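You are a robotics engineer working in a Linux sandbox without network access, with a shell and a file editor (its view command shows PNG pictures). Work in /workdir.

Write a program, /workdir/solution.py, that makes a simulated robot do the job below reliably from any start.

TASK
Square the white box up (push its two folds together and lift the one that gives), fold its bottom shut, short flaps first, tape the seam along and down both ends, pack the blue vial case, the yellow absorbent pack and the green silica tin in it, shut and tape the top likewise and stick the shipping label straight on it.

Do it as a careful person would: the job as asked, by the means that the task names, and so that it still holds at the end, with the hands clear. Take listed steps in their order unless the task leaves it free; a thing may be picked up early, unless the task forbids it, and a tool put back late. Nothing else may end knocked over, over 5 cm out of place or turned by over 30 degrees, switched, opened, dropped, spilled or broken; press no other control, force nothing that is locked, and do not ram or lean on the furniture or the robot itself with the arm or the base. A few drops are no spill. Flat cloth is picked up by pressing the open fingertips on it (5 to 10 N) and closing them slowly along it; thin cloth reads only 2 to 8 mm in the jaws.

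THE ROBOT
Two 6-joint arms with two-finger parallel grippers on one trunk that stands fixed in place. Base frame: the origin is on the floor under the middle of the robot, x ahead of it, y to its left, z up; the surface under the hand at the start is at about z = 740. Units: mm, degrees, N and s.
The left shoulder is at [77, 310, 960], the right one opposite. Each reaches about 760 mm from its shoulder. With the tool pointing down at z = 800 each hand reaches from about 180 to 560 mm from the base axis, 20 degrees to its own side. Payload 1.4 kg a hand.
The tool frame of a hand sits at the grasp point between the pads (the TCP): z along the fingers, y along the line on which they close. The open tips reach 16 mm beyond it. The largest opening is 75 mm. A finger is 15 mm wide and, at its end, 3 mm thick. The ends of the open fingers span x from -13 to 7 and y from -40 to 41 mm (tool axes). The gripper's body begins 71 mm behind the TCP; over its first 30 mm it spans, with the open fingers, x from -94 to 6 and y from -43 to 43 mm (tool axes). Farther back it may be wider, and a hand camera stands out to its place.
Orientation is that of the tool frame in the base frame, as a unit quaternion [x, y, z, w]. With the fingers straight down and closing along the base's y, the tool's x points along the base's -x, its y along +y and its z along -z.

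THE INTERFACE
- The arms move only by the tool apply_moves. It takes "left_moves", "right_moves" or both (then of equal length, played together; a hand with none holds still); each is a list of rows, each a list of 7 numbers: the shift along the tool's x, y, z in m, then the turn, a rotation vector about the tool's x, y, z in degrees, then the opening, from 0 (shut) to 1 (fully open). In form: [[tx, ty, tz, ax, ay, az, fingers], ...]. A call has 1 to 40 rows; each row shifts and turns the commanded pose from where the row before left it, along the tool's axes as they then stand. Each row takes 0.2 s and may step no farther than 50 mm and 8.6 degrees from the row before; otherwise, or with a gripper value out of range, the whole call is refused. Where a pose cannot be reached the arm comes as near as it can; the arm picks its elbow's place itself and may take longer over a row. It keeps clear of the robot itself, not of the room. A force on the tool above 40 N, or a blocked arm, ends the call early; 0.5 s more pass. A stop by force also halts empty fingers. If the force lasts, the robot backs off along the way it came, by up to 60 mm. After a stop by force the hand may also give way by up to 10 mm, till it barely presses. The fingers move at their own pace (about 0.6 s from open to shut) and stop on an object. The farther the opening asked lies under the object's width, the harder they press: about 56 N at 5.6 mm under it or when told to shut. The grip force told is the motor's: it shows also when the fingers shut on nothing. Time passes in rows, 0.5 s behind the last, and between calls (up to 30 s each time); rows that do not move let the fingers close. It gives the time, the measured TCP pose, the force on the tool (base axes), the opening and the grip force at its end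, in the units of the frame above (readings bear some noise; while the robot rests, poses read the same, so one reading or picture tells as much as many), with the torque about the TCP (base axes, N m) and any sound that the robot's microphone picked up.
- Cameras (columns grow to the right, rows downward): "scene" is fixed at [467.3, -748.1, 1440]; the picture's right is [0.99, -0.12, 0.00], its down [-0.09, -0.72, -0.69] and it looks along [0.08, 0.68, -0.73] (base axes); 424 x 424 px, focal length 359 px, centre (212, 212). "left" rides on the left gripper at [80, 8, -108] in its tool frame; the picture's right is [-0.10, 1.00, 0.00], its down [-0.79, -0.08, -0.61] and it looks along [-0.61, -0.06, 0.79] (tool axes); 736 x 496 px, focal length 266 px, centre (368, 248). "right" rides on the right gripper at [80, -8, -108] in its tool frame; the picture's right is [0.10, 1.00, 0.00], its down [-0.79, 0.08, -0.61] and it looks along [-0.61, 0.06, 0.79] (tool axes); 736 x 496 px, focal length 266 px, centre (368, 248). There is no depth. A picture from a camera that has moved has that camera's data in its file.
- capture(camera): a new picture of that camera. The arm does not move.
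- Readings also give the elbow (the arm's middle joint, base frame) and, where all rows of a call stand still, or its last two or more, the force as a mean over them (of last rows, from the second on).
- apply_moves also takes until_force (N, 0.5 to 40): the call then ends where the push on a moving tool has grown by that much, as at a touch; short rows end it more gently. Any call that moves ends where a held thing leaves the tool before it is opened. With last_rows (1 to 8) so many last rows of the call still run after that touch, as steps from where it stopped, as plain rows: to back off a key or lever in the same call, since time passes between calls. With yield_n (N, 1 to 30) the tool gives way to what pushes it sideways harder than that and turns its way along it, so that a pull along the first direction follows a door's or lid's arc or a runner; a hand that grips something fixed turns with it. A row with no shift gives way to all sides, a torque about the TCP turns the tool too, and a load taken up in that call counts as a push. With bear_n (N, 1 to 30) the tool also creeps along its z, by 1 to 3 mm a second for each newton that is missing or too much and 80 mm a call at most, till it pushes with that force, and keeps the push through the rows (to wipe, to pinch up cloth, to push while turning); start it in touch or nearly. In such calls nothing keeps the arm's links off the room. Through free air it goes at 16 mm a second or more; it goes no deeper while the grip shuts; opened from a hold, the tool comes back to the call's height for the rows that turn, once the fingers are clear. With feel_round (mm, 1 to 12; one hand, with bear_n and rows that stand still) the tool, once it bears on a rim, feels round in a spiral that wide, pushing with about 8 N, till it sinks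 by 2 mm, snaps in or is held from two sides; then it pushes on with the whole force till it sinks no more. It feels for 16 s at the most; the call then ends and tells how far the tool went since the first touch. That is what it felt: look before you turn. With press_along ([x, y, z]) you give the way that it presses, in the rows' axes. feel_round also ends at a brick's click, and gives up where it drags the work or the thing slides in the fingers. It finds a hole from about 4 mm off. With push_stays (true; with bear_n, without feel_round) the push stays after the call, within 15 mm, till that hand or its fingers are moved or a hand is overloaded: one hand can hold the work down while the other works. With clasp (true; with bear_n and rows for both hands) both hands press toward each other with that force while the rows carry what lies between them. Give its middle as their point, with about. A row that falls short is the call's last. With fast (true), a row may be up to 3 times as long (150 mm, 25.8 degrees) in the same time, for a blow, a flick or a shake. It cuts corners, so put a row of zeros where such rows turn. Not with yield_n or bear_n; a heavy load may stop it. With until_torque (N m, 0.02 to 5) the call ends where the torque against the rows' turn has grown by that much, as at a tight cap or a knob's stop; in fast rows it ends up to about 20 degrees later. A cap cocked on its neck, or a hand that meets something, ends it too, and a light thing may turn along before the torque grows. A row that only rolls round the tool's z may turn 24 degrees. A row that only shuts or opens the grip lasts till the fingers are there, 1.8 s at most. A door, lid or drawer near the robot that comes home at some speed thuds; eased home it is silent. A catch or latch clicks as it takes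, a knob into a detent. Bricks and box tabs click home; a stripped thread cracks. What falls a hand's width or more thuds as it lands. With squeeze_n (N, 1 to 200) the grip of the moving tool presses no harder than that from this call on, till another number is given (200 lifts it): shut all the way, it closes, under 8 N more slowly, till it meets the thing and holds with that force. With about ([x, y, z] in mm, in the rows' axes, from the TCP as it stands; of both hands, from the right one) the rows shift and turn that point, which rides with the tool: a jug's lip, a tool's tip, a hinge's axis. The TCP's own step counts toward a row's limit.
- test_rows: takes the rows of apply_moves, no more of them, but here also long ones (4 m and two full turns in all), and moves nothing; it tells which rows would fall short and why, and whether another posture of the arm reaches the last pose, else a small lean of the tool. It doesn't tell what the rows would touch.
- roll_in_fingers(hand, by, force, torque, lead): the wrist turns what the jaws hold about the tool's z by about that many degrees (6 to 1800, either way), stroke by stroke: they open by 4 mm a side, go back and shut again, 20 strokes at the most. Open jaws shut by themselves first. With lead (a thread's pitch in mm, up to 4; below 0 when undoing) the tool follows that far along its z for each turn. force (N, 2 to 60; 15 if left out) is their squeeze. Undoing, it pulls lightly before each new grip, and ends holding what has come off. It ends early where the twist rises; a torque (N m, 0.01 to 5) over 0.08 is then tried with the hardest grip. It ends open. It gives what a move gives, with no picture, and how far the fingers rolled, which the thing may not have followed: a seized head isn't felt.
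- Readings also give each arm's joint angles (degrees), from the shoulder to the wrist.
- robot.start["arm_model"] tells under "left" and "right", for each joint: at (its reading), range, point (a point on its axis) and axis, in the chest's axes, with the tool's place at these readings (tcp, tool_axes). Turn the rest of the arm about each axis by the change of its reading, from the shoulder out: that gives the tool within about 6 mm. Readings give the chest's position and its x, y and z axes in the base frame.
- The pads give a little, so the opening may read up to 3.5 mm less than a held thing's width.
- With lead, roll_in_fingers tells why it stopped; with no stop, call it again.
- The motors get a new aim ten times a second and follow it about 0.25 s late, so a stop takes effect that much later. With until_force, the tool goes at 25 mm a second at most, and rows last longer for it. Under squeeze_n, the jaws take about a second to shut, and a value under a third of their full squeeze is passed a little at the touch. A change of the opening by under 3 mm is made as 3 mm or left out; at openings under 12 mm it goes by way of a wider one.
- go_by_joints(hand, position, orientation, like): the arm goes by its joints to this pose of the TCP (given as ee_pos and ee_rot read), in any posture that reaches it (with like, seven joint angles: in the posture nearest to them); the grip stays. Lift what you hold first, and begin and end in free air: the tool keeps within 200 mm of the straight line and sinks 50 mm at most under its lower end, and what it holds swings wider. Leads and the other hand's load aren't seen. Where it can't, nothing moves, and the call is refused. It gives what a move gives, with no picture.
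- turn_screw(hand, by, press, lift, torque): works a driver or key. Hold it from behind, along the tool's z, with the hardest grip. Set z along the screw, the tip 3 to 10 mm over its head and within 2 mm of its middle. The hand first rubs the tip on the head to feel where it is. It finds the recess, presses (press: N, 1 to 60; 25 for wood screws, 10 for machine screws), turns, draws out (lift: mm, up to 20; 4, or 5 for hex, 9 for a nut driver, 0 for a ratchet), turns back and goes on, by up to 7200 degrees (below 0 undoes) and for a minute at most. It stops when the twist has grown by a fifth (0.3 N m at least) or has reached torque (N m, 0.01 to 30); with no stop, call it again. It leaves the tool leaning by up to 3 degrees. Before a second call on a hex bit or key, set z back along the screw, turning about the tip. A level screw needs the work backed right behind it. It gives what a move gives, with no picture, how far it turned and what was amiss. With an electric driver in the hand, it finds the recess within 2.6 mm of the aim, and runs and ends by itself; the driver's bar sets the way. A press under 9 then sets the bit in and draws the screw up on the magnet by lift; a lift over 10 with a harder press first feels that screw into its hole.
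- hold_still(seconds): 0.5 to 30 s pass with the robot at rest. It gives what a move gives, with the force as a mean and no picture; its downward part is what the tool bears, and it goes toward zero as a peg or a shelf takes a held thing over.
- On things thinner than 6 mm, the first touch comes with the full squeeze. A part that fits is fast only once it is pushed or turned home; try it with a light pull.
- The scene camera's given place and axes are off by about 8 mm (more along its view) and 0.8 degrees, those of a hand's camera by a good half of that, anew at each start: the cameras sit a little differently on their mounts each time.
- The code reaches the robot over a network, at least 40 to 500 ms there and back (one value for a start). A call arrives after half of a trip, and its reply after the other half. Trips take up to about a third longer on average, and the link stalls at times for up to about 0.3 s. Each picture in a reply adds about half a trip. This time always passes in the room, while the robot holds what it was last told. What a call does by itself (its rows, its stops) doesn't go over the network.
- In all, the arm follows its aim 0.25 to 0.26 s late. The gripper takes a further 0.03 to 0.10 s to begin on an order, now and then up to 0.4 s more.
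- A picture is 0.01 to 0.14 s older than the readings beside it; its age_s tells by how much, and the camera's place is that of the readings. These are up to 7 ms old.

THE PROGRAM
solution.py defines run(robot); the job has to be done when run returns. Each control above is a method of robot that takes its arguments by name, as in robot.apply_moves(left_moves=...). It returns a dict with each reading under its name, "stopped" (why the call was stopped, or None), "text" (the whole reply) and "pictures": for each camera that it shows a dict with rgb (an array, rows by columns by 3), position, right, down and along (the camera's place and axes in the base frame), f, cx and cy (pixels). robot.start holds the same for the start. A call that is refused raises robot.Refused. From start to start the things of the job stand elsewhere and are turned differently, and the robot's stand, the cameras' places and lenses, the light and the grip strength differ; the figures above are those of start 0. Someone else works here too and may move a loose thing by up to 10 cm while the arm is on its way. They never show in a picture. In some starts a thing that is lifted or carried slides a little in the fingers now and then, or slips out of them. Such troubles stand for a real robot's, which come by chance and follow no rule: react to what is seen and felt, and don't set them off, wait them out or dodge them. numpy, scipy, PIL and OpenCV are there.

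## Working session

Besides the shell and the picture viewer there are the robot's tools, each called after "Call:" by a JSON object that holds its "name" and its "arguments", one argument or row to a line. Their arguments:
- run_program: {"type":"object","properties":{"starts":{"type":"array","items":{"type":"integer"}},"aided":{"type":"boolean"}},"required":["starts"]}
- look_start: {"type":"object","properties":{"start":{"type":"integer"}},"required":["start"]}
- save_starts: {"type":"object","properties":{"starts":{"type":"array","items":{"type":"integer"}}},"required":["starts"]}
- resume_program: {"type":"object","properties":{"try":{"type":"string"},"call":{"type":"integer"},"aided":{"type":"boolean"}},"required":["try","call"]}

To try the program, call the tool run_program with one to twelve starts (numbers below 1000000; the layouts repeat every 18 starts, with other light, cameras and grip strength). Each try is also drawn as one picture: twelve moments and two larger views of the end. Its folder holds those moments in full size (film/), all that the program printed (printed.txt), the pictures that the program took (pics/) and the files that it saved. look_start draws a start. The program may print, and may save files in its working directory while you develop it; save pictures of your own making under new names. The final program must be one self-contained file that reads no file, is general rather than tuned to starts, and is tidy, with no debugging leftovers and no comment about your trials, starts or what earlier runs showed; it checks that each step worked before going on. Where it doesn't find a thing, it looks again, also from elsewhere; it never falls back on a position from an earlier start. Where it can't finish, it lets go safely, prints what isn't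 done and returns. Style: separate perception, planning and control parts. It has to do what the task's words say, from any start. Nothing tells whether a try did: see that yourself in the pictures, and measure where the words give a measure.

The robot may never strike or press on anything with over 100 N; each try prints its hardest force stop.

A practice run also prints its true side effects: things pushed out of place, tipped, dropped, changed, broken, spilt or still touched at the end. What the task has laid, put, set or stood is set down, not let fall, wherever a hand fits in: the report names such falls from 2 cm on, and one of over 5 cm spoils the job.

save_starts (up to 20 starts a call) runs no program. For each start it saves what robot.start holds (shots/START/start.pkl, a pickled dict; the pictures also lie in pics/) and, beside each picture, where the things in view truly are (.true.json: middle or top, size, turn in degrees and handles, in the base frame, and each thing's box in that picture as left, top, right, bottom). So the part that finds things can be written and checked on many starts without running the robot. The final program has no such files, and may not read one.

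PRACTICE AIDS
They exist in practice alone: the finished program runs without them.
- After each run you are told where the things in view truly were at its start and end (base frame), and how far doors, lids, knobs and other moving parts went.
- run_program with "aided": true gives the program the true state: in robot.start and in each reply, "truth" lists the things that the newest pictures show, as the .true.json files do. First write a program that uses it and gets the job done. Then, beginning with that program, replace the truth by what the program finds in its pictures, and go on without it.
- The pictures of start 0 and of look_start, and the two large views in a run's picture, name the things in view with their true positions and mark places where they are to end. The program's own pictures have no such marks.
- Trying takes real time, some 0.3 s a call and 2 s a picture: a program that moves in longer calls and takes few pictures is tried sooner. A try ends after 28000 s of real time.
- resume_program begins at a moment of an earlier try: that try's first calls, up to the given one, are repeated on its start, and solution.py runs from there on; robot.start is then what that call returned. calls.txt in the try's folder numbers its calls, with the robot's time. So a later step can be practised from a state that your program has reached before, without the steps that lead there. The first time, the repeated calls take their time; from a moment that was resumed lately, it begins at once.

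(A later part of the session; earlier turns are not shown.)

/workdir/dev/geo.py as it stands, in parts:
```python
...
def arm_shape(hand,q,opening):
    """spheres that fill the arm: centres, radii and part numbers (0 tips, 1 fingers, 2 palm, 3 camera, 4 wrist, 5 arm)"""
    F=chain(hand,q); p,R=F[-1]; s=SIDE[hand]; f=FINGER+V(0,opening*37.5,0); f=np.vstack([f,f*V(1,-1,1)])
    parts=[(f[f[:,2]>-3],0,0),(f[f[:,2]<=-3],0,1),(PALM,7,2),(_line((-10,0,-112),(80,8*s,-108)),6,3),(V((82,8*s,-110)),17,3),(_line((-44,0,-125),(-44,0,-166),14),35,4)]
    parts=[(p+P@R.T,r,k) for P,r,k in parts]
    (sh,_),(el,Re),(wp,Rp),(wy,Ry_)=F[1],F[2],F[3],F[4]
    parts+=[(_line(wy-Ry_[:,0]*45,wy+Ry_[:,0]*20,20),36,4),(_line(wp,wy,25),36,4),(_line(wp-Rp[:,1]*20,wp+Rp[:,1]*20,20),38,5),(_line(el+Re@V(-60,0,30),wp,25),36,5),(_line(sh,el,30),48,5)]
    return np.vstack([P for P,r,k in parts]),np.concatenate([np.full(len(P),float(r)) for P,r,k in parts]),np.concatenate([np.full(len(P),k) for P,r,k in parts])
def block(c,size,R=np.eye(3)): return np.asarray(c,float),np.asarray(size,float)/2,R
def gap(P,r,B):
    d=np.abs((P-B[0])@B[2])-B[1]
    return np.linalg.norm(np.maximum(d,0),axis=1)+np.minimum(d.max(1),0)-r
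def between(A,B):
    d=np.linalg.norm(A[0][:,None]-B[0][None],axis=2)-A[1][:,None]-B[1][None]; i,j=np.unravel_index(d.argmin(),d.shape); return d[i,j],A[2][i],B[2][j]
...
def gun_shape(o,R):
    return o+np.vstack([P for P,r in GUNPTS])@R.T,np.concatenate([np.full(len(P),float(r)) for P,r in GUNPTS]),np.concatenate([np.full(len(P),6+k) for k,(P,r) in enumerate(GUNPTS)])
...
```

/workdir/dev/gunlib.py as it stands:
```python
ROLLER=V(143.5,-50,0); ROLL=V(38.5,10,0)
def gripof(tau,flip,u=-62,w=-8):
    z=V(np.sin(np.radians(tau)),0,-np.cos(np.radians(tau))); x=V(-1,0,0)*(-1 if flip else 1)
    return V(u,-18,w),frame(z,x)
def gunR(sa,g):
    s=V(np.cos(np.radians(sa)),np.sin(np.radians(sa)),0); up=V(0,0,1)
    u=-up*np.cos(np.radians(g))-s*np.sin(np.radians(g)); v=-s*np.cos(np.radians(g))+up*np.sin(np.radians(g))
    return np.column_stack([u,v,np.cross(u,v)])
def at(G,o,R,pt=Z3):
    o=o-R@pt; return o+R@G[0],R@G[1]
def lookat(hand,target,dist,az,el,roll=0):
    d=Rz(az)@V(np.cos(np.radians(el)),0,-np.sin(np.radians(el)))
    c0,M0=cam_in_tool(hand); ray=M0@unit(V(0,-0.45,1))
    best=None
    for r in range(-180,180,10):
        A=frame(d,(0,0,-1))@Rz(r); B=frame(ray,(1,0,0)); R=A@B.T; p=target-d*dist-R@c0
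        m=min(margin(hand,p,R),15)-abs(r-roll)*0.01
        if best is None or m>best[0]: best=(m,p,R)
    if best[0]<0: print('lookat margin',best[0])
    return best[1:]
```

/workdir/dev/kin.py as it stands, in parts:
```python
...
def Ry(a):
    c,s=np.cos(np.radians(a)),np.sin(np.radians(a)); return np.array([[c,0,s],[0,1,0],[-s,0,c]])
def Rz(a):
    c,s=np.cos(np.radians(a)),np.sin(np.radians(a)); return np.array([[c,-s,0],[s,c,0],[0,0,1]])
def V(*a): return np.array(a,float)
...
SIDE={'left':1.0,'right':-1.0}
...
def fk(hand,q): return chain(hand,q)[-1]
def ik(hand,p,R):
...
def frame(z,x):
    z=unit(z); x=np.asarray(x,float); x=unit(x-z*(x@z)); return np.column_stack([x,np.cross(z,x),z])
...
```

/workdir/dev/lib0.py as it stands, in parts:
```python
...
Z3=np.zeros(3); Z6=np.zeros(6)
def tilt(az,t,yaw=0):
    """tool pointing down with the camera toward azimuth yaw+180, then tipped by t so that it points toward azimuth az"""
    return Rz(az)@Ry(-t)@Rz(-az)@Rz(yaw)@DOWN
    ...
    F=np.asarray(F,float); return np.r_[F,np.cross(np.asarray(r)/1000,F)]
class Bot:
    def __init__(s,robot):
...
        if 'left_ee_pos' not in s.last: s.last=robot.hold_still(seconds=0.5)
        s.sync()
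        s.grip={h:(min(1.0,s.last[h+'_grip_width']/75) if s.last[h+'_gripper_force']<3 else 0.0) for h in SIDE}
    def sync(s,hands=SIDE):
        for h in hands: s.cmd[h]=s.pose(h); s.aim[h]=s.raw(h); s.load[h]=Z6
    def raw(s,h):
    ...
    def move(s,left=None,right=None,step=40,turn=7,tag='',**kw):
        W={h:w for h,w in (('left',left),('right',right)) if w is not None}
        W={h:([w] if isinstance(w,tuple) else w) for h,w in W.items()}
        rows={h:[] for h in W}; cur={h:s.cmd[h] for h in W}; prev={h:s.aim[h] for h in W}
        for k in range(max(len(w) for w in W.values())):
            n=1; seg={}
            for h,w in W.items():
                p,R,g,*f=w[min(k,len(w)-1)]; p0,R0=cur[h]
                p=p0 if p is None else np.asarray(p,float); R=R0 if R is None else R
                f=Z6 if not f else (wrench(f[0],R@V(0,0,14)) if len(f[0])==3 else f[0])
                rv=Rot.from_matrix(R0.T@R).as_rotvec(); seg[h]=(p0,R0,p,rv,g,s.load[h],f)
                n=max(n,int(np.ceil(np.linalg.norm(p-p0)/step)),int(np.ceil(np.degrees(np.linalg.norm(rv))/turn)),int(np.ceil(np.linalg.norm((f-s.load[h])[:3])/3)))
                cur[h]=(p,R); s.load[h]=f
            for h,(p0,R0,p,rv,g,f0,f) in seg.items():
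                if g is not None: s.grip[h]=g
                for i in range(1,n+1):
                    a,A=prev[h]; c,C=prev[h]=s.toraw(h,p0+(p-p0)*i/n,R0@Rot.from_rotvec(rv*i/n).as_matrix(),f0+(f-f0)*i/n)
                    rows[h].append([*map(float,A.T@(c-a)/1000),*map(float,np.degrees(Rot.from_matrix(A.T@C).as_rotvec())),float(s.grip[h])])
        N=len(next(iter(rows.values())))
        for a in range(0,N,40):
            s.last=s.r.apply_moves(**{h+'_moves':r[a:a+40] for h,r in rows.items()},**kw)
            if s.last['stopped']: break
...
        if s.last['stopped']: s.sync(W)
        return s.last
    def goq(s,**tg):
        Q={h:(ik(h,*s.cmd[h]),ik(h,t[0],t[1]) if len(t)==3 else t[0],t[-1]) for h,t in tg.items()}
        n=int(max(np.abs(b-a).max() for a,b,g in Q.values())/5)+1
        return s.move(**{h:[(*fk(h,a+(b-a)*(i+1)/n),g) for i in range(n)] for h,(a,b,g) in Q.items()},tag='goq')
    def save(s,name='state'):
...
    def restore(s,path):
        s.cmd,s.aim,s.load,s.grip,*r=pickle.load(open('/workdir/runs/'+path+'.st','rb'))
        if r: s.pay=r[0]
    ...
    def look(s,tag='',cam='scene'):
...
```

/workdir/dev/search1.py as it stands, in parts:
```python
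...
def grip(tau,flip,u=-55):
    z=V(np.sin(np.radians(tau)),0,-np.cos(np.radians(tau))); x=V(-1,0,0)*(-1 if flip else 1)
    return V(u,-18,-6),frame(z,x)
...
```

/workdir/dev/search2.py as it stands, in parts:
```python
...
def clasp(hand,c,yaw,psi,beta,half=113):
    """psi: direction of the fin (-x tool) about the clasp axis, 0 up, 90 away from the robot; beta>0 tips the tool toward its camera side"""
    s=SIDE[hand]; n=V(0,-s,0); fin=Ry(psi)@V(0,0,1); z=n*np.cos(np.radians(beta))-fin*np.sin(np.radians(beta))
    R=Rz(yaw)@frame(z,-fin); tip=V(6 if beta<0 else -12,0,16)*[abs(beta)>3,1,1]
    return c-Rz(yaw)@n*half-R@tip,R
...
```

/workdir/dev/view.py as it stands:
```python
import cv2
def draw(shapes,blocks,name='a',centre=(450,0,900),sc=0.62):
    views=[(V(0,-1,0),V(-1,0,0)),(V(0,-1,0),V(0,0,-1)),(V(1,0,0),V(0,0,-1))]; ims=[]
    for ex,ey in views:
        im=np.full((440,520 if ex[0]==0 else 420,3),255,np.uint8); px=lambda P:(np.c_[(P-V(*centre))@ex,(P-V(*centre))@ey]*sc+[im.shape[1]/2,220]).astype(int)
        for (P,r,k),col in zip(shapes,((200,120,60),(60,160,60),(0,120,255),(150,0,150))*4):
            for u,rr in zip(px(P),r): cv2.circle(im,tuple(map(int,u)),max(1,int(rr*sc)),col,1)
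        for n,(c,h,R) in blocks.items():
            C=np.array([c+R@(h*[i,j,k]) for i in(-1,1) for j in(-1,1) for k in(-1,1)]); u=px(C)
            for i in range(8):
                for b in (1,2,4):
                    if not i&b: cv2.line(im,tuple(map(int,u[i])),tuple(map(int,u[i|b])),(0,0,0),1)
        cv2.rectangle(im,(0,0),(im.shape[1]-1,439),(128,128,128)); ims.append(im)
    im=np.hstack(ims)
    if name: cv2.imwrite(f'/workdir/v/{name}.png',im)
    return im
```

```bash
cd /workdir/dev; python3 - <<'E'
s=open('lib0.py').read()
s=s.replace("s.pay={h:(0,Z3) for h in SIDE}","s.pay={h:(0,Z3) for h in SIDE}; s.world=dict(WORLD4); s.gun=None; s.warn=6")
s=s.replace("class Bot:","""WORLD4={'table':block((900,0,690),(1110,1400,100)),'case':block((490,277,759),(85,50,38),Rz(91)),'pack':block((490,149,755),(90,52,30),Rz(-100)),'tin':block((400,-365,758),(48,48,36)),
 'feeder':block((620,240,778),(160,120,76)),'gun':block((529,-446,769),(307,125,58),Rz(10)),'leaflet':block((790,-150,870),(10,420,280),Ry(20))}
class Bot:""")
s=s.replace("        rows={h:[] for h in W};","        rows={h:[] for h in W}; track={h:[] for h in W};")
s=s.replace("                    rows[h].append(","                    track[h].append((p0+(p-p0)*i/n,R0@Rot.from_rotvec(rv*i/n).as_matrix(),s.grip[h]))\n                    rows[h].append(")
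s=s.replace("        for a in range(0,N,40):","        if hasattr(s.r,'P'): s.check(track,N,tag)\n        for a in range(0,N,40):")
s=s.replace("    def goq(s","""    def check(s,track,N,tag):
        import sys; worst={}
        for i in range(N):
            S={}
            for h in SIDE:
                p,R,g=track[h][i] if h in track else (*s.cmd[h],s.grip[h]); S[h]=arm_shape(h,ik(h,p,R),g)
                if h=='right' and s.gun is not None:
                    Rg=R@s.gun[1].T; S[h]=tuple(np.concatenate(x) for x in zip(S[h],gun_shape(p-Rg@s.gun[0],Rg)))
            for h in track:
                P,r,k=S[h]
                for n,B in s.world.items():
                    d=gap(P,r,B)+np.where((k==0)|(k==8),50 if n[:4] in('fron','back','left','righ') else 6,0); j=d.argmin(); worst[h[0],n]=min(worst.get((h[0],n),(99,)),(round(d[j]),int(k[j]),i))
            d,a,b=between(S['left'],S['right']); worst['l','r']=min(worst.get(('l','r'),(99,)),(round(d-10),int(a),int(b),i))
        bad={f'{a}-{b}':v for (a,b),v in worst.items() if v[0]<s.warn}; s.shapes=list(S.values())
        if bad: print('line',sys._getframe(2).f_lineno-RUN0 if sys._getframe(2).f_code.co_name=='run' else sys._getframe(3).f_lineno-RUN0,tag,f'N={N}',bad,file=sys.stderr)
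    def draw(s,name='a'):
        if hasattr(s.r,'P'): draw(s.shapes,s.world,name)
    def goq(s""")
s+="import sys as _s; RUN0=_s._getframe().f_lineno\n"
open('lib0.py','w').write(s)
E
cat > mk <<'E'
#!/bin/sh
cd /workdir/dev; cat kin.py cam.py geo.py view.py gunlib.py lib0.py "$@" > ../solution.py; python3 -m py_compile ../solution.py
E
python3 - <<'E'
s=open('/workdir/dev/gunlib.py').read()
s="Z3=np.zeros(3)\n"+s+'''def clasp(hand,c,yaw,psi,beta,half=113):
    s=SIDE[hand]; n=V(0,-s,0); fin=Ry(psi)@V(0,0,1); z=n*np.cos(np.radians(beta))-fin*np.sin(np.radians(beta))
    R=Rz(yaw)@frame(z,-fin); tip=V(6 if beta>0 else -12,0,16)
    return c-Rz(yaw)@n*half-R@tip,R
LYING=np.column_stack([(0,-1,0),(0,0,1),(-1,0,0)])@np.diag([1,1,1.0])
'''
open('/workdir/dev/gunlib.py','w').write(s)
E
cat > e2.py <<'E'
def run(robot):
    b=Bot(robot); b.restore('022_start4/state'); b.verbose=False
    RL=tilt(-90,27,0); RR=tilt(15,25,0); x=503; y=-46
    def cr(a,y): return V(x,y-110-150*np.cos(np.radians(a)),743.5+150*np.sin(np.radians(a)))
    def hand(a,dy=0,out=0):
        n=V(0,-np.sin(np.radians(a)),-np.cos(np.radians(a))); t=V(0,-np.cos(np.radians(a)),np.sin(np.radians(a)))
        return cr(a,y+dy)+n*(4+out)-t*(9+max(0,a-85)*0.15)-RR[:,2]*15,RR,0
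    b.move(left=(b.cmd['left'][0]+V(0,0,12),RL,0),step=3)
    RL2=tilt(-50,40,-30); p=b.cmd['left'][0]
    b.move(left=(p+V(0,-5,25),RL2,0),right=hand(88,0),step=6); b.look()
    b.move(left=(p+V(0,-75,25),RL2,0),right=hand(88,-70),step=6); b.look()
    b.move(left=[(p+V(-40,-20,70),RL2,0),(V(330,200,900),RL2,0)],step=20); b.look()
    for lo,hi in ((90,105),(105,125),(125,150)):
        b.move(right=[hand(a,-70) for a in range(lo,hi+1,3)],step=8); b.look()
    b.move(right=[hand(a,-70,3) for a in range(150,105,-5)],step=8); b.look()
    b.move(right=[hand(a,-70,12) for a in range(105,65,-5)],step=8); b.look()
    b.save()
E
./mk e2.py; python3 dry.py 022_start4/s07
```

```text
dry ok
```

Call:
{"name": "resume_program", "arguments": {
  "try": "runs/022_start4",
  "call": 24,
  "aided": true
}}

```text
start 4: the program ran to its end; ended at 61 s after 17 calls; force stops 0; side effects: none; picture: runs/025_start4/film.png
truly, at the start (base frame, mm): white box middle [495.0, -25.0, 742.0], turned -90.0 degrees; blue vial case middle [490.0, 277.0, 759.0], turned 91.0 degrees; white box inside top [450.0, -25.0, 818.0], turned -90.0 degrees; yellow absorbent pack middle [490.0, 149.0, 755.0], turned -100.0 degrees; green silica tin middle [400.0, -365.0, 758.0], turned -90.0 degrees; shipping label middle [615.0, 240.0, 815.0], turned -90.0 degrees; white box back bottom flap middle [406.0, -175.0, 751.0], turned to 0.0 degrees (shut 90.0, open 0.0); white box right bottom flap middle [410.0, -210.0, 744.0], turned to -0.0 degrees (shut 90.0, open 0.0); white box front bottom flap middle [406.0, -25.0, 742.0], turned to 0.0 degrees (shut 90.0, open 0.0); white box left bottom flap middle [410.0, 10.0, 748.0], turned to 0.0 degrees (shut 90.0, open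 0.0); white box back wall middle [495.0, -175.0, 751.0], turned to 178.0 degrees (shut 90.0, open 0.0); white box left wall middle [495.0, 10.0, 748.0], turned to 2.0 degrees (shut 90.0, open 0.0); white box right wall middle [495.0, -210.0, 744.0], turned to 2.0 degrees (shut 90.0, open 0.0); label feeder middle [641.0, 240.0, 777.0], turned -90.0 degrees; white box left top flap middle [580.0, 10.0, 748.0], turned to 0.0 degrees (shut 90.0, open 0.0); white box back top flap middle [584.0, -175.0, 751.0], turned to 0.0 degrees (shut 90.0, open 0.0)
truly, at the end (base frame, mm): white box middle [505.0, -45.0, 742.0], turned -89.0 degrees; white box inside top [461.0, -46.0, 818.0], turned -89.0 degrees; yellow absorbent pack middle [490.0, 149.0, 755.0], turned -100.0 degrees; green silica tin middle [400.0, -365.0, 758.0], turned -90.0 degrees; shipping label middle [615.0, 240.0, 815.0], turned -90.0 degrees; white box right wall middle [508.0, -223.0, 777.0], turned to 27.5 degrees (shut 90.0, open 0.0); white box back wall middle [507.0, -178.0, 815.0], turned to 152.5 degrees (shut 90.0, open 0.0); white box right bottom flap middle [423.0, -224.0, 777.0], turned to -0.0 degrees (shut 90.0, open 0.0); white box back bottom flap middle [419.0, -180.0, 815.0], turned to 0.0 degrees (shut 90.0, open 0.0); white box right top flap middle [593.0, -221.0, 777.0], turned to -0.0 degrees (shut 90.0, open 0.0); white box back top flap middle [596.0, -177.0, 815.0], turned to 0.0 degrees (shut 90.0, open 0.0); red tape gun middle [529.0, -446.0, 769.0], turned 10.0 degrees; white box left bottom flap middle [420.0, -2.0, 780.0], turned to -0.0 degrees (shut 90.0, open 0.0); white box left wall middle [505.0, -1.0, 780.0], turned to 27.5 degrees (shut 90.0, open 0.0);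 white box front bottom flap middle [416.0, -47.0, 742.0], turned to 0.0 degrees (shut 90.0, open 0.0); white box left top flap middle [589.0, 0.0, 780.0], turned to 0.0 degrees (shut 90.0, open 0.0)
truly, parts that move: white box back bottom flap turns from 90 (shut) to 0 (open) degrees: 0 at the start, 0 to 0 on the way, 0 at the end; white box right bottom flap turns from 90 (shut) to 0 (open) degrees: -0 at the start, -0 to -0 on the way, -0 at the end; white box front bottom flap turns from 90 (shut) to 0 (open) degrees: 0 at the start, 0 to 0 on the way, 0 at the end; white box left bottom flap turns from 90 (shut) to 0 (open) degrees: 0 at the start, 0 to 0 on the way, -0 at the end; white box back wall turns from 90 (shut) to 0 (open) degrees: 178 at the start, 96.6 to 178 on the way, 152.5 at the end; white box left wall turns from 90 (shut) to 0 (open) degrees: 2 at the start, 2 to 83.4 on the way, 27.5 at the end; white box right wall turns from 90 (shut) to 0 (open) degrees: 2 at the start, 2 to 83.4 on the way, 27.5 at the end; white box left top flap turns from 90 (shut) to 0 (open) degrees: 0 at the start, 0 to 0 on the way, 0 at the end
   [1] box [504, -45, 742] yaw -89 tilt 0; bw=97[505, -64, 894] lw=83 rw=83
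   [2] box [511, -98, 742] yaw -90 tilt 0; bw=106[511, -138, 890] gun [529, -446, 769] yaw 10 tilt 0; lw=74 rw=74
   [3] box [505, -50, 742] yaw -89 tilt 0; bw=147[508, -176, 827] gun [529, -446, 769] yaw 10 tilt 0; lw=33 rw=33
   [4] box [505, -50, 742] yaw -89 tilt 0; bw=147[508, -176, 827] lw=33 rw=33
   [5] box [505, -50, 742] yaw -89 tilt 0; bw=147[508, -176, 827] lw=33 rw=33
   [6] box [505, -45, 742] yaw -89 tilt 0; bw=152[507, -178, 815] lw=28 rw=28
   [7] box [505, -45, 742] yaw -89 tilt 0; bw=152[507, -178, 815] lw=28 rw=28
   [8] box [505, -45, 742] yaw -89 tilt 0; bw=152[507, -178, 815] gun [529, -446, 769] yaw 10 tilt 0; lw=28 rw=28
SAVED state 60.8
```

```bash
cd /workdir/dev; cat > rel.py <<'E'
import sys,pickle
from kin import *
np.set_printoptions(precision=1,suppress=True,linewidth=200)
OFF={'left':V(0.4,0.68,-0.7,1.25,0.5,-4.24),'right':V(0.3,-0.23,0.88,-1.73,0.71,2.89)}
for f in sys.argv[1:]:
    p=pickle.load(open(f,'rb')); T=p['truth']; T={t['name']:t for t in (T['things'] if isinstance(T,dict) else T)}
    o=f[-18:-4]
    for h in SIDE:
        P,R=fk(h,p['q'][h]+OFF[h]); o+=f" {h[0]}tip {P+R@V(-3,0,16)}"
    for n in ('white box back wall','white box right wall'):
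        if n in T: o+=f" {n[10:14]} pivot {T[n]['pivot']} {T[n]['now']}"
    print(o)
E
python3 rel.py ../runs/022_start4/s0[2-7].pkl ../runs/025_start4/s0[1-3].pkl ../runs/024_start4/s0[1-6]*.pkl
```

```text
022_start4/s02 ltip [505.4  51.  740.7] rtip [ 504.6 -302.3  744.4] back pivot [503.0, -310.0, 749.0] 178.0 righ pivot [504.0, -160.0, 743.0] 2.0
022_start4/s03 ltip [505.8  52.1 740.5] rtip [ 504.  -302.7  766. ] back pivot [503.0, -309.0, 770.0] 178.0 righ pivot [503.0, -159.0, 756.0] 2.0
022_start4/s04 ltip [506.   53.6 740.6] rtip [ 506.9 -299.9  799. ] back pivot [505.0, -305.0, 803.0] 178.0 righ pivot [505.0, -157.0, 776.0] 2.0
022_start4/s05 ltip [506.5  56.9 740. ] rtip [ 508.6 -288.9  842.5] back pivot [507.0, -293.0, 847.0] 178.0 righ pivot [506.0, -150.0, 802.0] 2.0
022_start4/s06 ltip [505.9  61.8 738.9] rtip [ 507.1 -231.3  878. ] back pivot [505.0, -232.0, 879.0] 122.2 righ pivot [505.0, -155.0, 750.0] 57.7
022_start4/s07 ltip [506.3  61.7 738.9] rtip [ 507.1 -174.4  890.2] back pivot [506.0, -176.0, 892.0] 97.4 righ pivot [506.0, -156.0, 743.0] 82.6
025_start4/s01 ltip [507.7  61.1 771.9] rtip [ 507.3 -172.   890.1] back pivot [507.0, -174.0, 892.0] 97.4 righ pivot [506.0, -155.0, 743.0] 82.6
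025_start4/s02 ltip [513.7   0.6 772.3] rtip [ 512.4 -245.5  886.2] back pivot [511.0, -248.0, 888.0] 105.5 righ pivot [511.0, -208.0, 743.0] 74.5
025_start4/s03 ltip [339.6 191.1 888.3] rtip [ 508.9 -234.6  885.3] back pivot [510.0, -286.0, 825.0] 147.0 righ pivot [507.0, -160.0, 743.0] 33.0
024_start4/s01 ltip [503.4  38.5 740.5] rtip [ 513.8 -207.4  887.9] back pivot [513.0, -209.0, 890.0] 102.0 righ pivot [512.0, -178.0, 743.0] 78.0
024_start4/s02 ltip [508.9  27.  740.2] rtip [ 513.5 -232.8  885.2] back pivot [512.0, -234.0, 887.0] 107.3 righ pivot [512.0, -190.0, 743.0] 72.7
024_start4/s03 ltip [509.2  26.9 740.3] rtip [ 511.4 -154.2  885.3] back pivot [510.0, -150.0, 888.0] 73.9 righ pivot [510.0, -190.0, 743.0] 106.1
024_start4/s04 ltip [477.3 172.3 790.2] rtip [ 511.3 -151.5  885.1] back pivot [510.0, -148.0, 887.0] 73.6 righ pivot [510.0, -190.0, 743.0] 106.5
_start4/s05top ltip [477.3 172.3 790.3] rtip [ 513.9 -122.9  861.2] back pivot [512.0, -117.0, 861.0] 51.4 righ pivot [515.0, -211.0, 743.0] 128.6
024_start4/s06 ltip [477.3 172.3 790.3] rtip [ 506.7 -183.1  876. ] back pivot [512.0, -177.0, 892.0] 81.5 righ pivot [512.0, -199.0, 743.0] 98.5
```

```bash
cd /workdir/dev; cat > e2.py <<'E'
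def run(robot):
    b=Bot(robot); b.restore('022_start4/state'); b.verbose=False
    RL=tilt(-90,27,0); RR=tilt(15,25,0); x=503; y=-46
    def cr(a,y): return V(x,y-110-150*np.cos(np.radians(a)),743.5+150*np.sin(np.radians(a)))
    def hand(a,dy=0,out=0):
        n=V(0,-np.sin(np.radians(a)),-np.cos(np.radians(a))); t=V(0,-np.cos(np.radians(a)),np.sin(np.radians(a)))
        return cr(a,y+dy)+n*(out-7)*[1,1,0.3]-t*(12+max(0,a-85)*0.12)-RR[:,2]*15,RR,0
    b.move(left=(b.cmd['left'][0]+V(0,0,12),RL,0),step=3)
    RL2=tilt(-65,52,-20); L=lambda dy:(V(x,y+dy+110-6,772)-RL2[:,2]*15,RL2,0)
    b.move(left=L(0),right=hand(90,0),step=6); b.look()
    b.move(left=L(-70),right=hand(90,-70),step=6); b.look()
    b.move(right=[hand(a,-70) for a in range(90,109,3)],step=8); b.look()
    b.move(left=[(L(-70)[0]+V(-40,90,60),RL2,0),(V(330,200,900),RL2,0)],step=20); b.look()
    for lo,hi in ((108,126),(126,150)):
        b.move(right=[hand(a,-70) for a in range(lo,hi+1,3)],step=8); b.look()
    b.move(right=[hand(a,-70,6) for a in range(150,105,-5)],step=8); b.look()
    b.move(right=[hand(a,-70,25) for a in range(105,65,-5)],step=8); b.look()
    b.save()
E
./mk e2.py; python3 dry.py 022_start4/s07
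```

```text
dry ok
```

Call:
{"name": "resume_program", "arguments": {
  "try": "runs/022_start4",
  "call": 24,
  "aided": true
}}

```text
start 4: the program ran to its end; ended at 61 s after 17 calls; force stops 0; side effects: parcel right is still touched; picture: runs/026_start4/film.png
truly, at the start (base frame, mm): white box middle [495.0, -25.0, 742.0], turned -90.0 degrees; blue vial case middle [490.0, 277.0, 759.0], turned 91.0 degrees; white box inside top [450.0, -25.0, 818.0], turned -90.0 degrees; yellow absorbent pack middle [490.0, 149.0, 755.0], turned -100.0 degrees; green silica tin middle [400.0, -365.0, 758.0], turned -90.0 degrees; shipping label middle [615.0, 240.0, 815.0], turned -90.0 degrees; white box back bottom flap middle [406.0, -175.0, 751.0], turned to 0.0 degrees (shut 90.0, open 0.0); white box right bottom flap middle [410.0, -210.0, 744.0], turned to -0.0 degrees (shut 90.0, open 0.0); white box front bottom flap middle [406.0, -25.0, 742.0], turned to 0.0 degrees (shut 90.0, open 0.0); white box left bottom flap middle [410.0, 10.0, 748.0], turned to 0.0 degrees (shut 90.0, open 0.0); white box back wall middle [495.0, -175.0, 751.0], turned to 178.0 degrees (shut 90.0, open 0.0); white box left wall middle [495.0, 10.0, 748.0], turned to 2.0 degrees (shut 90.0, open 0.0); white box right wall middle [495.0, -210.0, 744.0], turned to 2.0 degrees (shut 90.0, open 0.0); label feeder middle [641.0, 240.0, 777.0], turned -90.0 degrees; white box left top flap middle [580.0, 10.0, 748.0], turned to 0.0 degrees (shut 90.0, open 0.0); white box back top flap middle [584.0, -175.0, 751.0], turned to 0.0 degrees (shut 90.0, open 0.0)
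truly, at the end (base frame, mm): white box middle [513.0, -141.0, 742.0], turned -91.0 degrees; yellow absorbent pack middle [490.0, 149.0, 755.0], turned -100.0 degrees; green silica tin middle [400.0, -365.0, 758.0], turned -90.0 degrees; shipping label middle [615.0, 240.0, 815.0], turned -90.0 degrees; white box right wall middle [511.0, -278.0, 814.0], turned to 70.9 degrees (shut 90.0, open 0.0); white box back wall middle [512.0, -190.0, 887.0], turned to 109.1 degrees (shut 90.0, open 0.0); white box right bottom flap middle [426.0, -276.0, 814.0], turned to -0.0 degrees (shut 90.0, open 0.0); white box right top flap middle [596.0, -279.0, 814.0], turned to -0.0 degrees (shut 90.0, open 0.0); white box back bottom flap middle [424.0, -189.0, 887.0], turned to 0.0 degrees (shut 90.0, open 0.0); white box back top flap middle [601.0, -192.0, 887.0], turned to 0.0 degrees (shut 90.0, open 0.0); red tape gun middle [529.0, -446.0, 769.0], turned 10.0 degrees; white box front bottom flap middle [424.0, -140.0, 742.0], turned to 0.0 degrees (shut 90.0, open 0.0); white box left wall middle [514.0, -54.0, 815.0], turned to 70.9 degrees (shut 90.0, open 0.0); white box left bottom flap middle [429.0, -53.0, 815.0], turned to 0.0 degrees (shut 90.0, open 0.0); white box left top flap middle [599.0, -55.0, 815.0], turned to 0.0 degrees (shut 90.0, open 0.0); label feeder middle [641.0, 240.0, 777.0], turned -90.0 degrees
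truly, parts that move: white box back bottom flap turns from 90 (shut) to 0 (open) degrees: 0 at the start, 0 to 0 on the way, 0 at the end; white box right bottom flap turns from 90 (shut) to 0 (open) degrees: -0 at the start, -0 to -0 on the way, -0 at the end; white box front bottom flap turns from 90 (shut) to 0 (open) degrees: 0 at the start, 0 to 0 on the way, 0 at the end; white box left bottom flap turns from 90 (shut) to 0 (open) degrees: 0 at the start, 0 to 0 on the way, 0 at the end; white box back wall turns from 90 (shut) to 0 (open) degrees: 178 at the start, 45 to 178 on the way, 109.1 at the end; white box left wall turns from 90 (shut) to 0 (open) degrees: 2 at the start, 2 to 135 on the way, 70.9 at the end; white box right wall turns from 90 (shut) to 0 (open) degrees: 2 at the start, 2 to 135 on the way, 70.9 at the end; white box left top flap turns from 90 (shut) to 0 (open) degrees: 0 at the start, 0 to 0 on the way, 0 at the end
   [1] box [504, -45, 742] yaw -89 tilt 0; bw=89[504, -41, 895] lw=91 rw=91
   [2] box [514, -109, 742] yaw -85 tilt 0; bw=91[514, -111, 895] gun [529, -446, 769] yaw 10 tilt 0; lw=89 rw=89
   [3] box [516, -113, 742] yaw -85 tilt 0; bw=79[514, -85, 893] lw=101 rw=101
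   [4] box [514, -115, 742] yaw -84 tilt 0; bw=68[507, -58, 884] lw=112 rw=112
   [5] box [513, -117, 742] yaw -84 tilt 0; bw=49[502, -19, 858] lw=131 rw=131
   [6] box [544, -96, 742] yaw -85 tilt 0; bw=45[535, 10, 851] lw=135 rw=135
   [7] box [511, -136, 742] yaw -91 tilt 0; bw=59[512, -58, 874] gun [529, -446, 769] yaw 10 tilt 0; lw=121 rw=121
   [8] box [512, -147, 742] yaw -91 tilt 0; bw=106[511, -189, 889] gun [529, -446, 769] yaw 10 tilt 0; lw=74 rw=74
SAVED state 60.6
```

```bash
cd /workdir; ls; ls dev; wc -l dev/*.py; cat dev/kin.py dev/cam.py dev/lib0.py
```

```text
__pycache__
dev
pics
runs
shots
solution.py
start0
v
calba.py
calba2.py
calba3.py
calfit.py
calfree.pkl
calmatch.pkl
calposes.pkl
cam.py
camerr.py
crop.py
dry.py
e1.py
e2.py
e3.py
fitkin.py
geo.py
gunlib.py
gunortho.py
kin.py
last
lib0.py
m.py
mk
ortho.py
rel.py
search1.py
search2.py
stiff.py
t.py
top.py
view.py
   31 dev/calba.py
   20 dev/calba2.py
   32 dev/calba3.py
   49 dev/calfit.py
   11 dev/cam.py
   18 dev/camerr.py
    7 dev/crop.py
   28 dev/dry.py
   20 dev/e1.py
   18 dev/e2.py
   15 dev/e3.py
   19 dev/fitkin.py
   38 dev/geo.py
   26 dev/gunlib.py
   14 dev/gunortho.py
   52 dev/kin.py
  113 dev/lib0.py
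   17 dev/m.py
   11 dev/ortho.py
   12 dev/rel.py
   25 dev/search1.py
   14 dev/search2.py
   13 dev/stiff.py
   13 dev/t.py
   23 dev/top.py
   16 dev/view.py
  655 total
import numpy as np
from scipy.spatial.transform import Rotation as Rot
def Rx(a):
    c,s=np.cos(np.radians(a)),np.sin(np.radians(a)); return np.array([[1,0,0],[0,c,-s],[0,s,c]])
def Ry(a):
    c,s=np.cos(np.radians(a)),np.sin(np.radians(a)); return np.array([[c,0,s],[0,1,0],[-s,0,c]])
def Rz(a):
    c,s=np.cos(np.radians(a)),np.sin(np.radians(a)); return np.array([[c,-s,0],[s,c,0],[0,0,1]])
def V(*a): return np.array(a,float)
def unit(v): v=np.asarray(v,float); return v/np.linalg.norm(v)
SIDE={'left':1.0,'right':-1.0}
LO=V(-148,-88,2,-88,-88,-118); HI=V(148,118,175,88,88,118)
TOOL=V(44,0,166.3)
def canon(hand,j):
    s=-SIDE[hand]
    return V(s*j[0],j[1],j[3],j[4],s*(j[5]-90),s*j[6])
def uncanon(hand,q):
    s=-SIDE[hand]
    return [s*q[0],q[1],0.0,q[2],q[3],s*q[4]+90,s*q[5]]
def chain(hand,q):
    p=V(60,300*SIDE[hand],960); R=Rz(q[0]); F=[(p,R)]
    for d,r in ((V(20,0,0),Ry(q[1])),(V(0,0,264),Ry(q[2])),(V(-60,0,245),Ry(q[3])),(V(0,0,74),Rx(q[4])),(V(0,0,0),Rz(q[5])),(TOOL,np.eye(3))):
        p=p+R@d; R=R@r; F.append((p,R))
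    return F
def fk(hand,q): return chain(hand,q)[-1]
def ik(hand,p,R):
    w=p-R@TOOL-V(60,300*SIDE[hand],960)
    a=np.degrees(np.arctan2(w[1],w[0]))
    L=Rz(-a)@R; z=L[:,2]
    phi=-np.degrees(np.arcsin(np.clip(z[1],-1,1))); th=np.degrees(np.arctan2(z[0],z[2]))
    if th<-60: th+=360
    r=np.hypot(w[0],w[1])-20-74*np.sin(np.radians(th)); h=w[2]-74*np.cos(np.radians(th))
    l1,l2=264.0,np.hypot(60,245); off=np.degrees(np.arctan2(60,245))
    c=(r*r+h*h-l1*l1-l2*l2)/(2*l1*l2)
    if abs(c)>1: return None
    e=np.degrees(np.arccos(c))
    q2=np.degrees(np.arctan2(r,h)-np.arctan2(l2*np.sin(np.radians(e)),l1+l2*c))
    q4=e+off
    M=(Ry(th)@Rx(phi)).T@L
    return V(a,q2,q4,th-q2-q4,phi,np.degrees(np.arctan2(M[1,0],M[0,0])))
def margin(hand,p,R):
    q=ik(hand,p,R)
    if q is None: return -99
    m=np.minimum(q-LO,HI-q); m[2]=min(m[2],q[2]-20)
    return m.min()
def frame(z,x):
    z=unit(z); x=np.asarray(x,float); x=unit(x-z*(x@z)); return np.column_stack([x,np.cross(z,x),z])
DOWN=frame((0,0,-1),(-1,0,0))
def jac(hand,q,point=None):
    F=chain(hand,q); pt=F[-1][0] if point is None else point
    A=np.array([F[j][1][:,a] for j,a in enumerate((2,1,1,1,0,2))])
    return np.vstack([np.cross(A,(pt-np.array([f[0] for f in F[:6]]))/1000).T,A.T])
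def cam_in_tool(hand):
    s=SIDE[hand]
    along=unit(V(-0.61,-0.06*s,0.79)); right=V(-0.10*s,1,0); right=unit(right-along*(right@along))
    return V(80,8*s,-108),np.column_stack([right,np.cross(along,right),along])
def cam_of(hand,p,R):
    c,M=cam_in_tool(hand); return p+R@c,R@M
def project(P,c,M,f=265.8,cx=368,cy=248):
    X=(np.atleast_2d(P)-c)@M; return X[:,:2]/np.maximum(X[:,2:],1)*f+[cx,cy]
def free_px(u):
    x,y=u[:,0],u[:,1]
    return (x>8)&(x<728)&(y>8)&(y<488)&~((y>205)&(np.abs(x-368)<90+(y-205)*1.1))
import pickle, cv2
np.set_printoptions(precision=1,suppress=True,linewidth=200)
OFF={'left':V(0.4,0.68,-0.7,1.25,0.5,-4.24),'right':V(0.3,-0.23,0.88,-1.73,0.71,2.89)}
KP=V(320,320,320,15,14.5,11)
Z3=np.zeros(3); Z6=np.zeros(6)
def tilt(az,t,yaw=0):
    """tool pointing down with the camera toward azimuth yaw+180, then tipped by t so that it points toward azimuth az"""
    return Rz(az)@Ry(-t)@Rz(-az)@Rz(yaw)@DOWN
def wrench(F,r=Z3):
    F=np.asarray(F,float); return np.r_[F,np.cross(np.asarray(r)/1000,F)]
WORLD4={'table':block((900,0,690),(1110,1400,100)),'case':block((490,277,759),(85,50,38),Rz(91)),'pack':block((490,149,755),(90,52,30),Rz(-100)),'tin':block((400,-365,758),(48,48,36)),
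 'feeder':block((620,240,778),(160,120,76)),'gun':block((529,-446,769),(307,125,58),Rz(10)),'leaflet':block((790,-150,870),(10,420,280),Ry(20))}
class Bot:
    def __init__(s,robot):
        s.r=robot; s.last=robot.start; s.n=0; s.verbose=True; s.cmd={}; s.aim={}; s.load={}; s.pay={h:(0,Z3) for h in SIDE}; s.world=dict(WORLD4); s.gun=None; s.warn=6
        if 'left_ee_pos' not in s.last: s.last=robot.hold_still(seconds=0.5)
        s.sync()
        s.grip={h:(min(1.0,s.last[h+'_grip_width']/75) if s.last[h+'_gripper_force']<3 else 0.0) for h in SIDE}
    def sync(s,hands=SIDE):
        for h in hands: s.cmd[h]=s.pose(h); s.aim[h]=s.raw(h); s.load[h]=Z6
    def raw(s,h):
        return np.array(s.last[h+'_ee_pos'],float),Rot.from_quat(s.last[h+'_ee_rot']).as_matrix()
    def q(s,h): return ik(h,*s.raw(h))+OFF[h]
    def pose(s,h): return fk(h,s.q(h))
    def felt(s,h):
        e=np.radians(ik(h,*s.aim[h])-ik(h,*s.raw(h))); W=V(1/1.2,1/1.2,1/1.2,1/.1,1/.1,1/.08)
        J=jac(h,s.q(h),s.pose(h)[0]+s.pose(h)[1]@V(0,0,14))[:3]
        return np.linalg.lstsq(J.T*W[:,None],KP*e*W,rcond=None)[0]
    def toraw(s,h,p,R,w=Z6):
        q=ik(h,p,R)
        if q is None: raise ValueError(f'{h} unreachable {p}')
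        w=w+wrench(V(0,0,s.pay[h][0]),R@s.pay[h][1])
        q=q-OFF[h]+np.degrees(jac(h,q).T@w/KP)
        if ((q<LO).any() or (q>HI).any()) : raise ValueError(f'LIMIT {h} {q} at {p}')
        return fk(h,q)
    def show(s,tag,hands=SIDE,force=True):
        o=f"{tag} t={s.last['clock']}"+(f" STOP {s.last['stopped'][:110]}" if s.last['stopped'] else '')
        extra=[f'{k}: {v}' for k,v in s.last.items() if not k.startswith(('left','right','chest','clock','text','pictures','stopped','truth','arm_model'))]
        for h in hands:
            p,R=s.pose(h); cp,cR=s.cmd[h]
            o+=f" | {h[0]} p={p} dp={p-cp} push={s.felt(h)} w={s.last[h+'_grip_width']}"
        if force or s.last['stopped']: print(o.replace('  ',' ').replace('[ ','['),*extra)
    def move(s,left=None,right=None,step=40,turn=7,tag='',**kw):
        W={h:w for h,w in (('left',left),('right',right)) if w is not None}
        W={h:([w] if isinstance(w,tuple) else w) for h,w in W.items()}
        rows={h:[] for h in W}; track={h:[] for h in W}; cur={h:s.cmd[h] for h in W}; prev={h:s.aim[h] for h in W}
        for k in range(max(len(w) for w in W.values())):
            n=1; seg={}
            for h,w in W.items():
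                p,R,g,*f=w[min(k,len(w)-1)]; p0,R0=cur[h]
                p=p0 if p is None else np.asarray(p,float); R=R0 if R is None else R
                f=Z6 if not f else (wrench(f[0],R@V(0,0,14)) if len(f[0])==3 else f[0])
                rv=Rot.from_matrix(R0.T@R).as_rotvec(); seg[h]=(p0,R0,p,rv,g,s.load[h],f)
                n=max(n,int(np.ceil(np.linalg.norm(p-p0)/step)),int(np.ceil(np.degrees(np.linalg.norm(rv))/turn)),int(np.ceil(np.linalg.norm((f-s.load[h])[:3])/3)))
                cur[h]=(p,R); s.load[h]=f
            for h,(p0,R0,p,rv,g,f0,f) in seg.items():
                if g is not None: s.grip[h]=g
                for i in range(1,n+1):
                    a,A=prev[h]; c,C=prev[h]=s.toraw(h,p0+(p-p0)*i/n,R0@Rot.from_rotvec(rv*i/n).as_matrix(),f0+(f-f0)*i/n)
                    track[h].append((p0+(p-p0)*i/n,R0@Rot.from_rotvec(rv*i/n).as_matrix(),s.grip[h]))
                    rows[h].append([*map(float,A.T@(c-a)/1000),*map(float,np.degrees(Rot.from_matrix(A.T@C).as_rotvec())),float(s.grip[h])])
        N=len(next(iter(rows.values())))
        if hasattr(s.r,'P'): s.check(track,N,tag)
        for a in range(0,N,40):
            s.last=s.r.apply_moves(**{h+'_moves':r[a:a+40] for h,r in rows.items()},**kw)
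            if s.last['stopped']: break
        s.cmd.update(cur); s.aim.update(prev); s.show(tag,W,s.verbose)
        if s.last['stopped']: s.sync(W)
        return s.last
    def check(s,track,N,tag):
        import sys; worst={}
        for i in range(N):
            S={}
            for h in SIDE:
                p,R,g=track[h][i] if h in track else (*s.cmd[h],s.grip[h]); S[h]=arm_shape(h,ik(h,p,R),g)
                if h=='right' and s.gun is not None:
                    Rg=R@s.gun[1].T; S[h]=tuple(np.concatenate(x) for x in zip(S[h],gun_shape(p-Rg@s.gun[0],Rg)))
            for h in track:
                P,r,k=S[h]
                for n,B in s.world.items():
                    d=gap(P,r,B)+np.where((k==0)|(k==8),50 if n[:4] in('fron','back','left','righ') else 6,0); j=d.argmin(); worst[h[0],n]=min(worst.get((h[0],n),(99,)),(round(d[j]),int(k[j]),i))
            d,a,b=between(S['left'],S['right']); worst['l','r']=min(worst.get(('l','r'),(99,)),(round(d-10),int(a),int(b),i))
        bad={f'{a}-{b}':v for (a,b),v in worst.items() if v[0]<s.warn}; s.shapes=list(S.values())
        if bad: print('line',sys._getframe(2).f_lineno-RUN0 if sys._getframe(2).f_code.co_name=='run' else sys._getframe(3).f_lineno-RUN0,tag,f'N={N}',bad,file=sys.stderr)
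    def draw(s,name='a'):
        if hasattr(s.r,'P'): draw(s.shapes,s.world,name)
    def goq(s,**tg):
        Q={h:(ik(h,*s.cmd[h]),ik(h,t[0],t[1]) if len(t)==3 else t[0],t[-1]) for h,t in tg.items()}
        n=int(max(np.abs(b-a).max() for a,b,g in Q.values())/5)+1
        return s.move(**{h:[(*fk(h,a+(b-a)*(i+1)/n),g) for i in range(n)] for h,(a,b,g) in Q.items()},tag='goq')
    def save(s,name='state'):
        pickle.dump((s.cmd,s.aim,s.load,s.grip,s.pay),open(name+'.st','wb')); print('SAVED',name,s.last['clock'])
    def restore(s,path):
        s.cmd,s.aim,s.load,s.grip,*r=pickle.load(open('/workdir/runs/'+path+'.st','rb'))
        if r: s.pay=r[0]
    def snap(s,cam,name=None):
        o=s.r.capture(camera=cam); p=o['pictures'][cam]; s.truth=o.get('truth')
        if name:
            p['q']={h:canon(h,s.last[h+'_joint angles']) for h in SIDE}; p['truth']=s.truth
            pickle.dump(p,open(name+'.pkl','wb')); cv2.imwrite(name+'.png',p['rgb'][:,:,::-1])
        return p
    def look(s,tag='',cam='scene'):
        s.n+=1; s.snap(cam,f's{s.n:02d}{tag}'); T=s.truth or []
        if isinstance(T,dict): T=T['things']
        o=[]
        for t in T:
            n=t['name']
            if n in('white box','red tape gun'): o.append(f"{n.split()[-1]} {t['centre']} yaw {t['yaw']} tilt {t['tilt']};")
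            elif 'now' in t and ('wall' in n or abs(t['now'])>=1): o.append(f"{''.join(w[0] for w in n.split()[2:])}={t['now']:.0f}"+(f"{t['centre']}" if 'back wall' in n else ''))
            elif 'tape' in n: o.append(str(t))
        print(f'   [{s.n}{tag}]',' '.join(sorted(o)).replace('.0',''))
        return {t['name']:t for t in T}
import sys as _s; RUN0=_s._getframe().f_lineno
```

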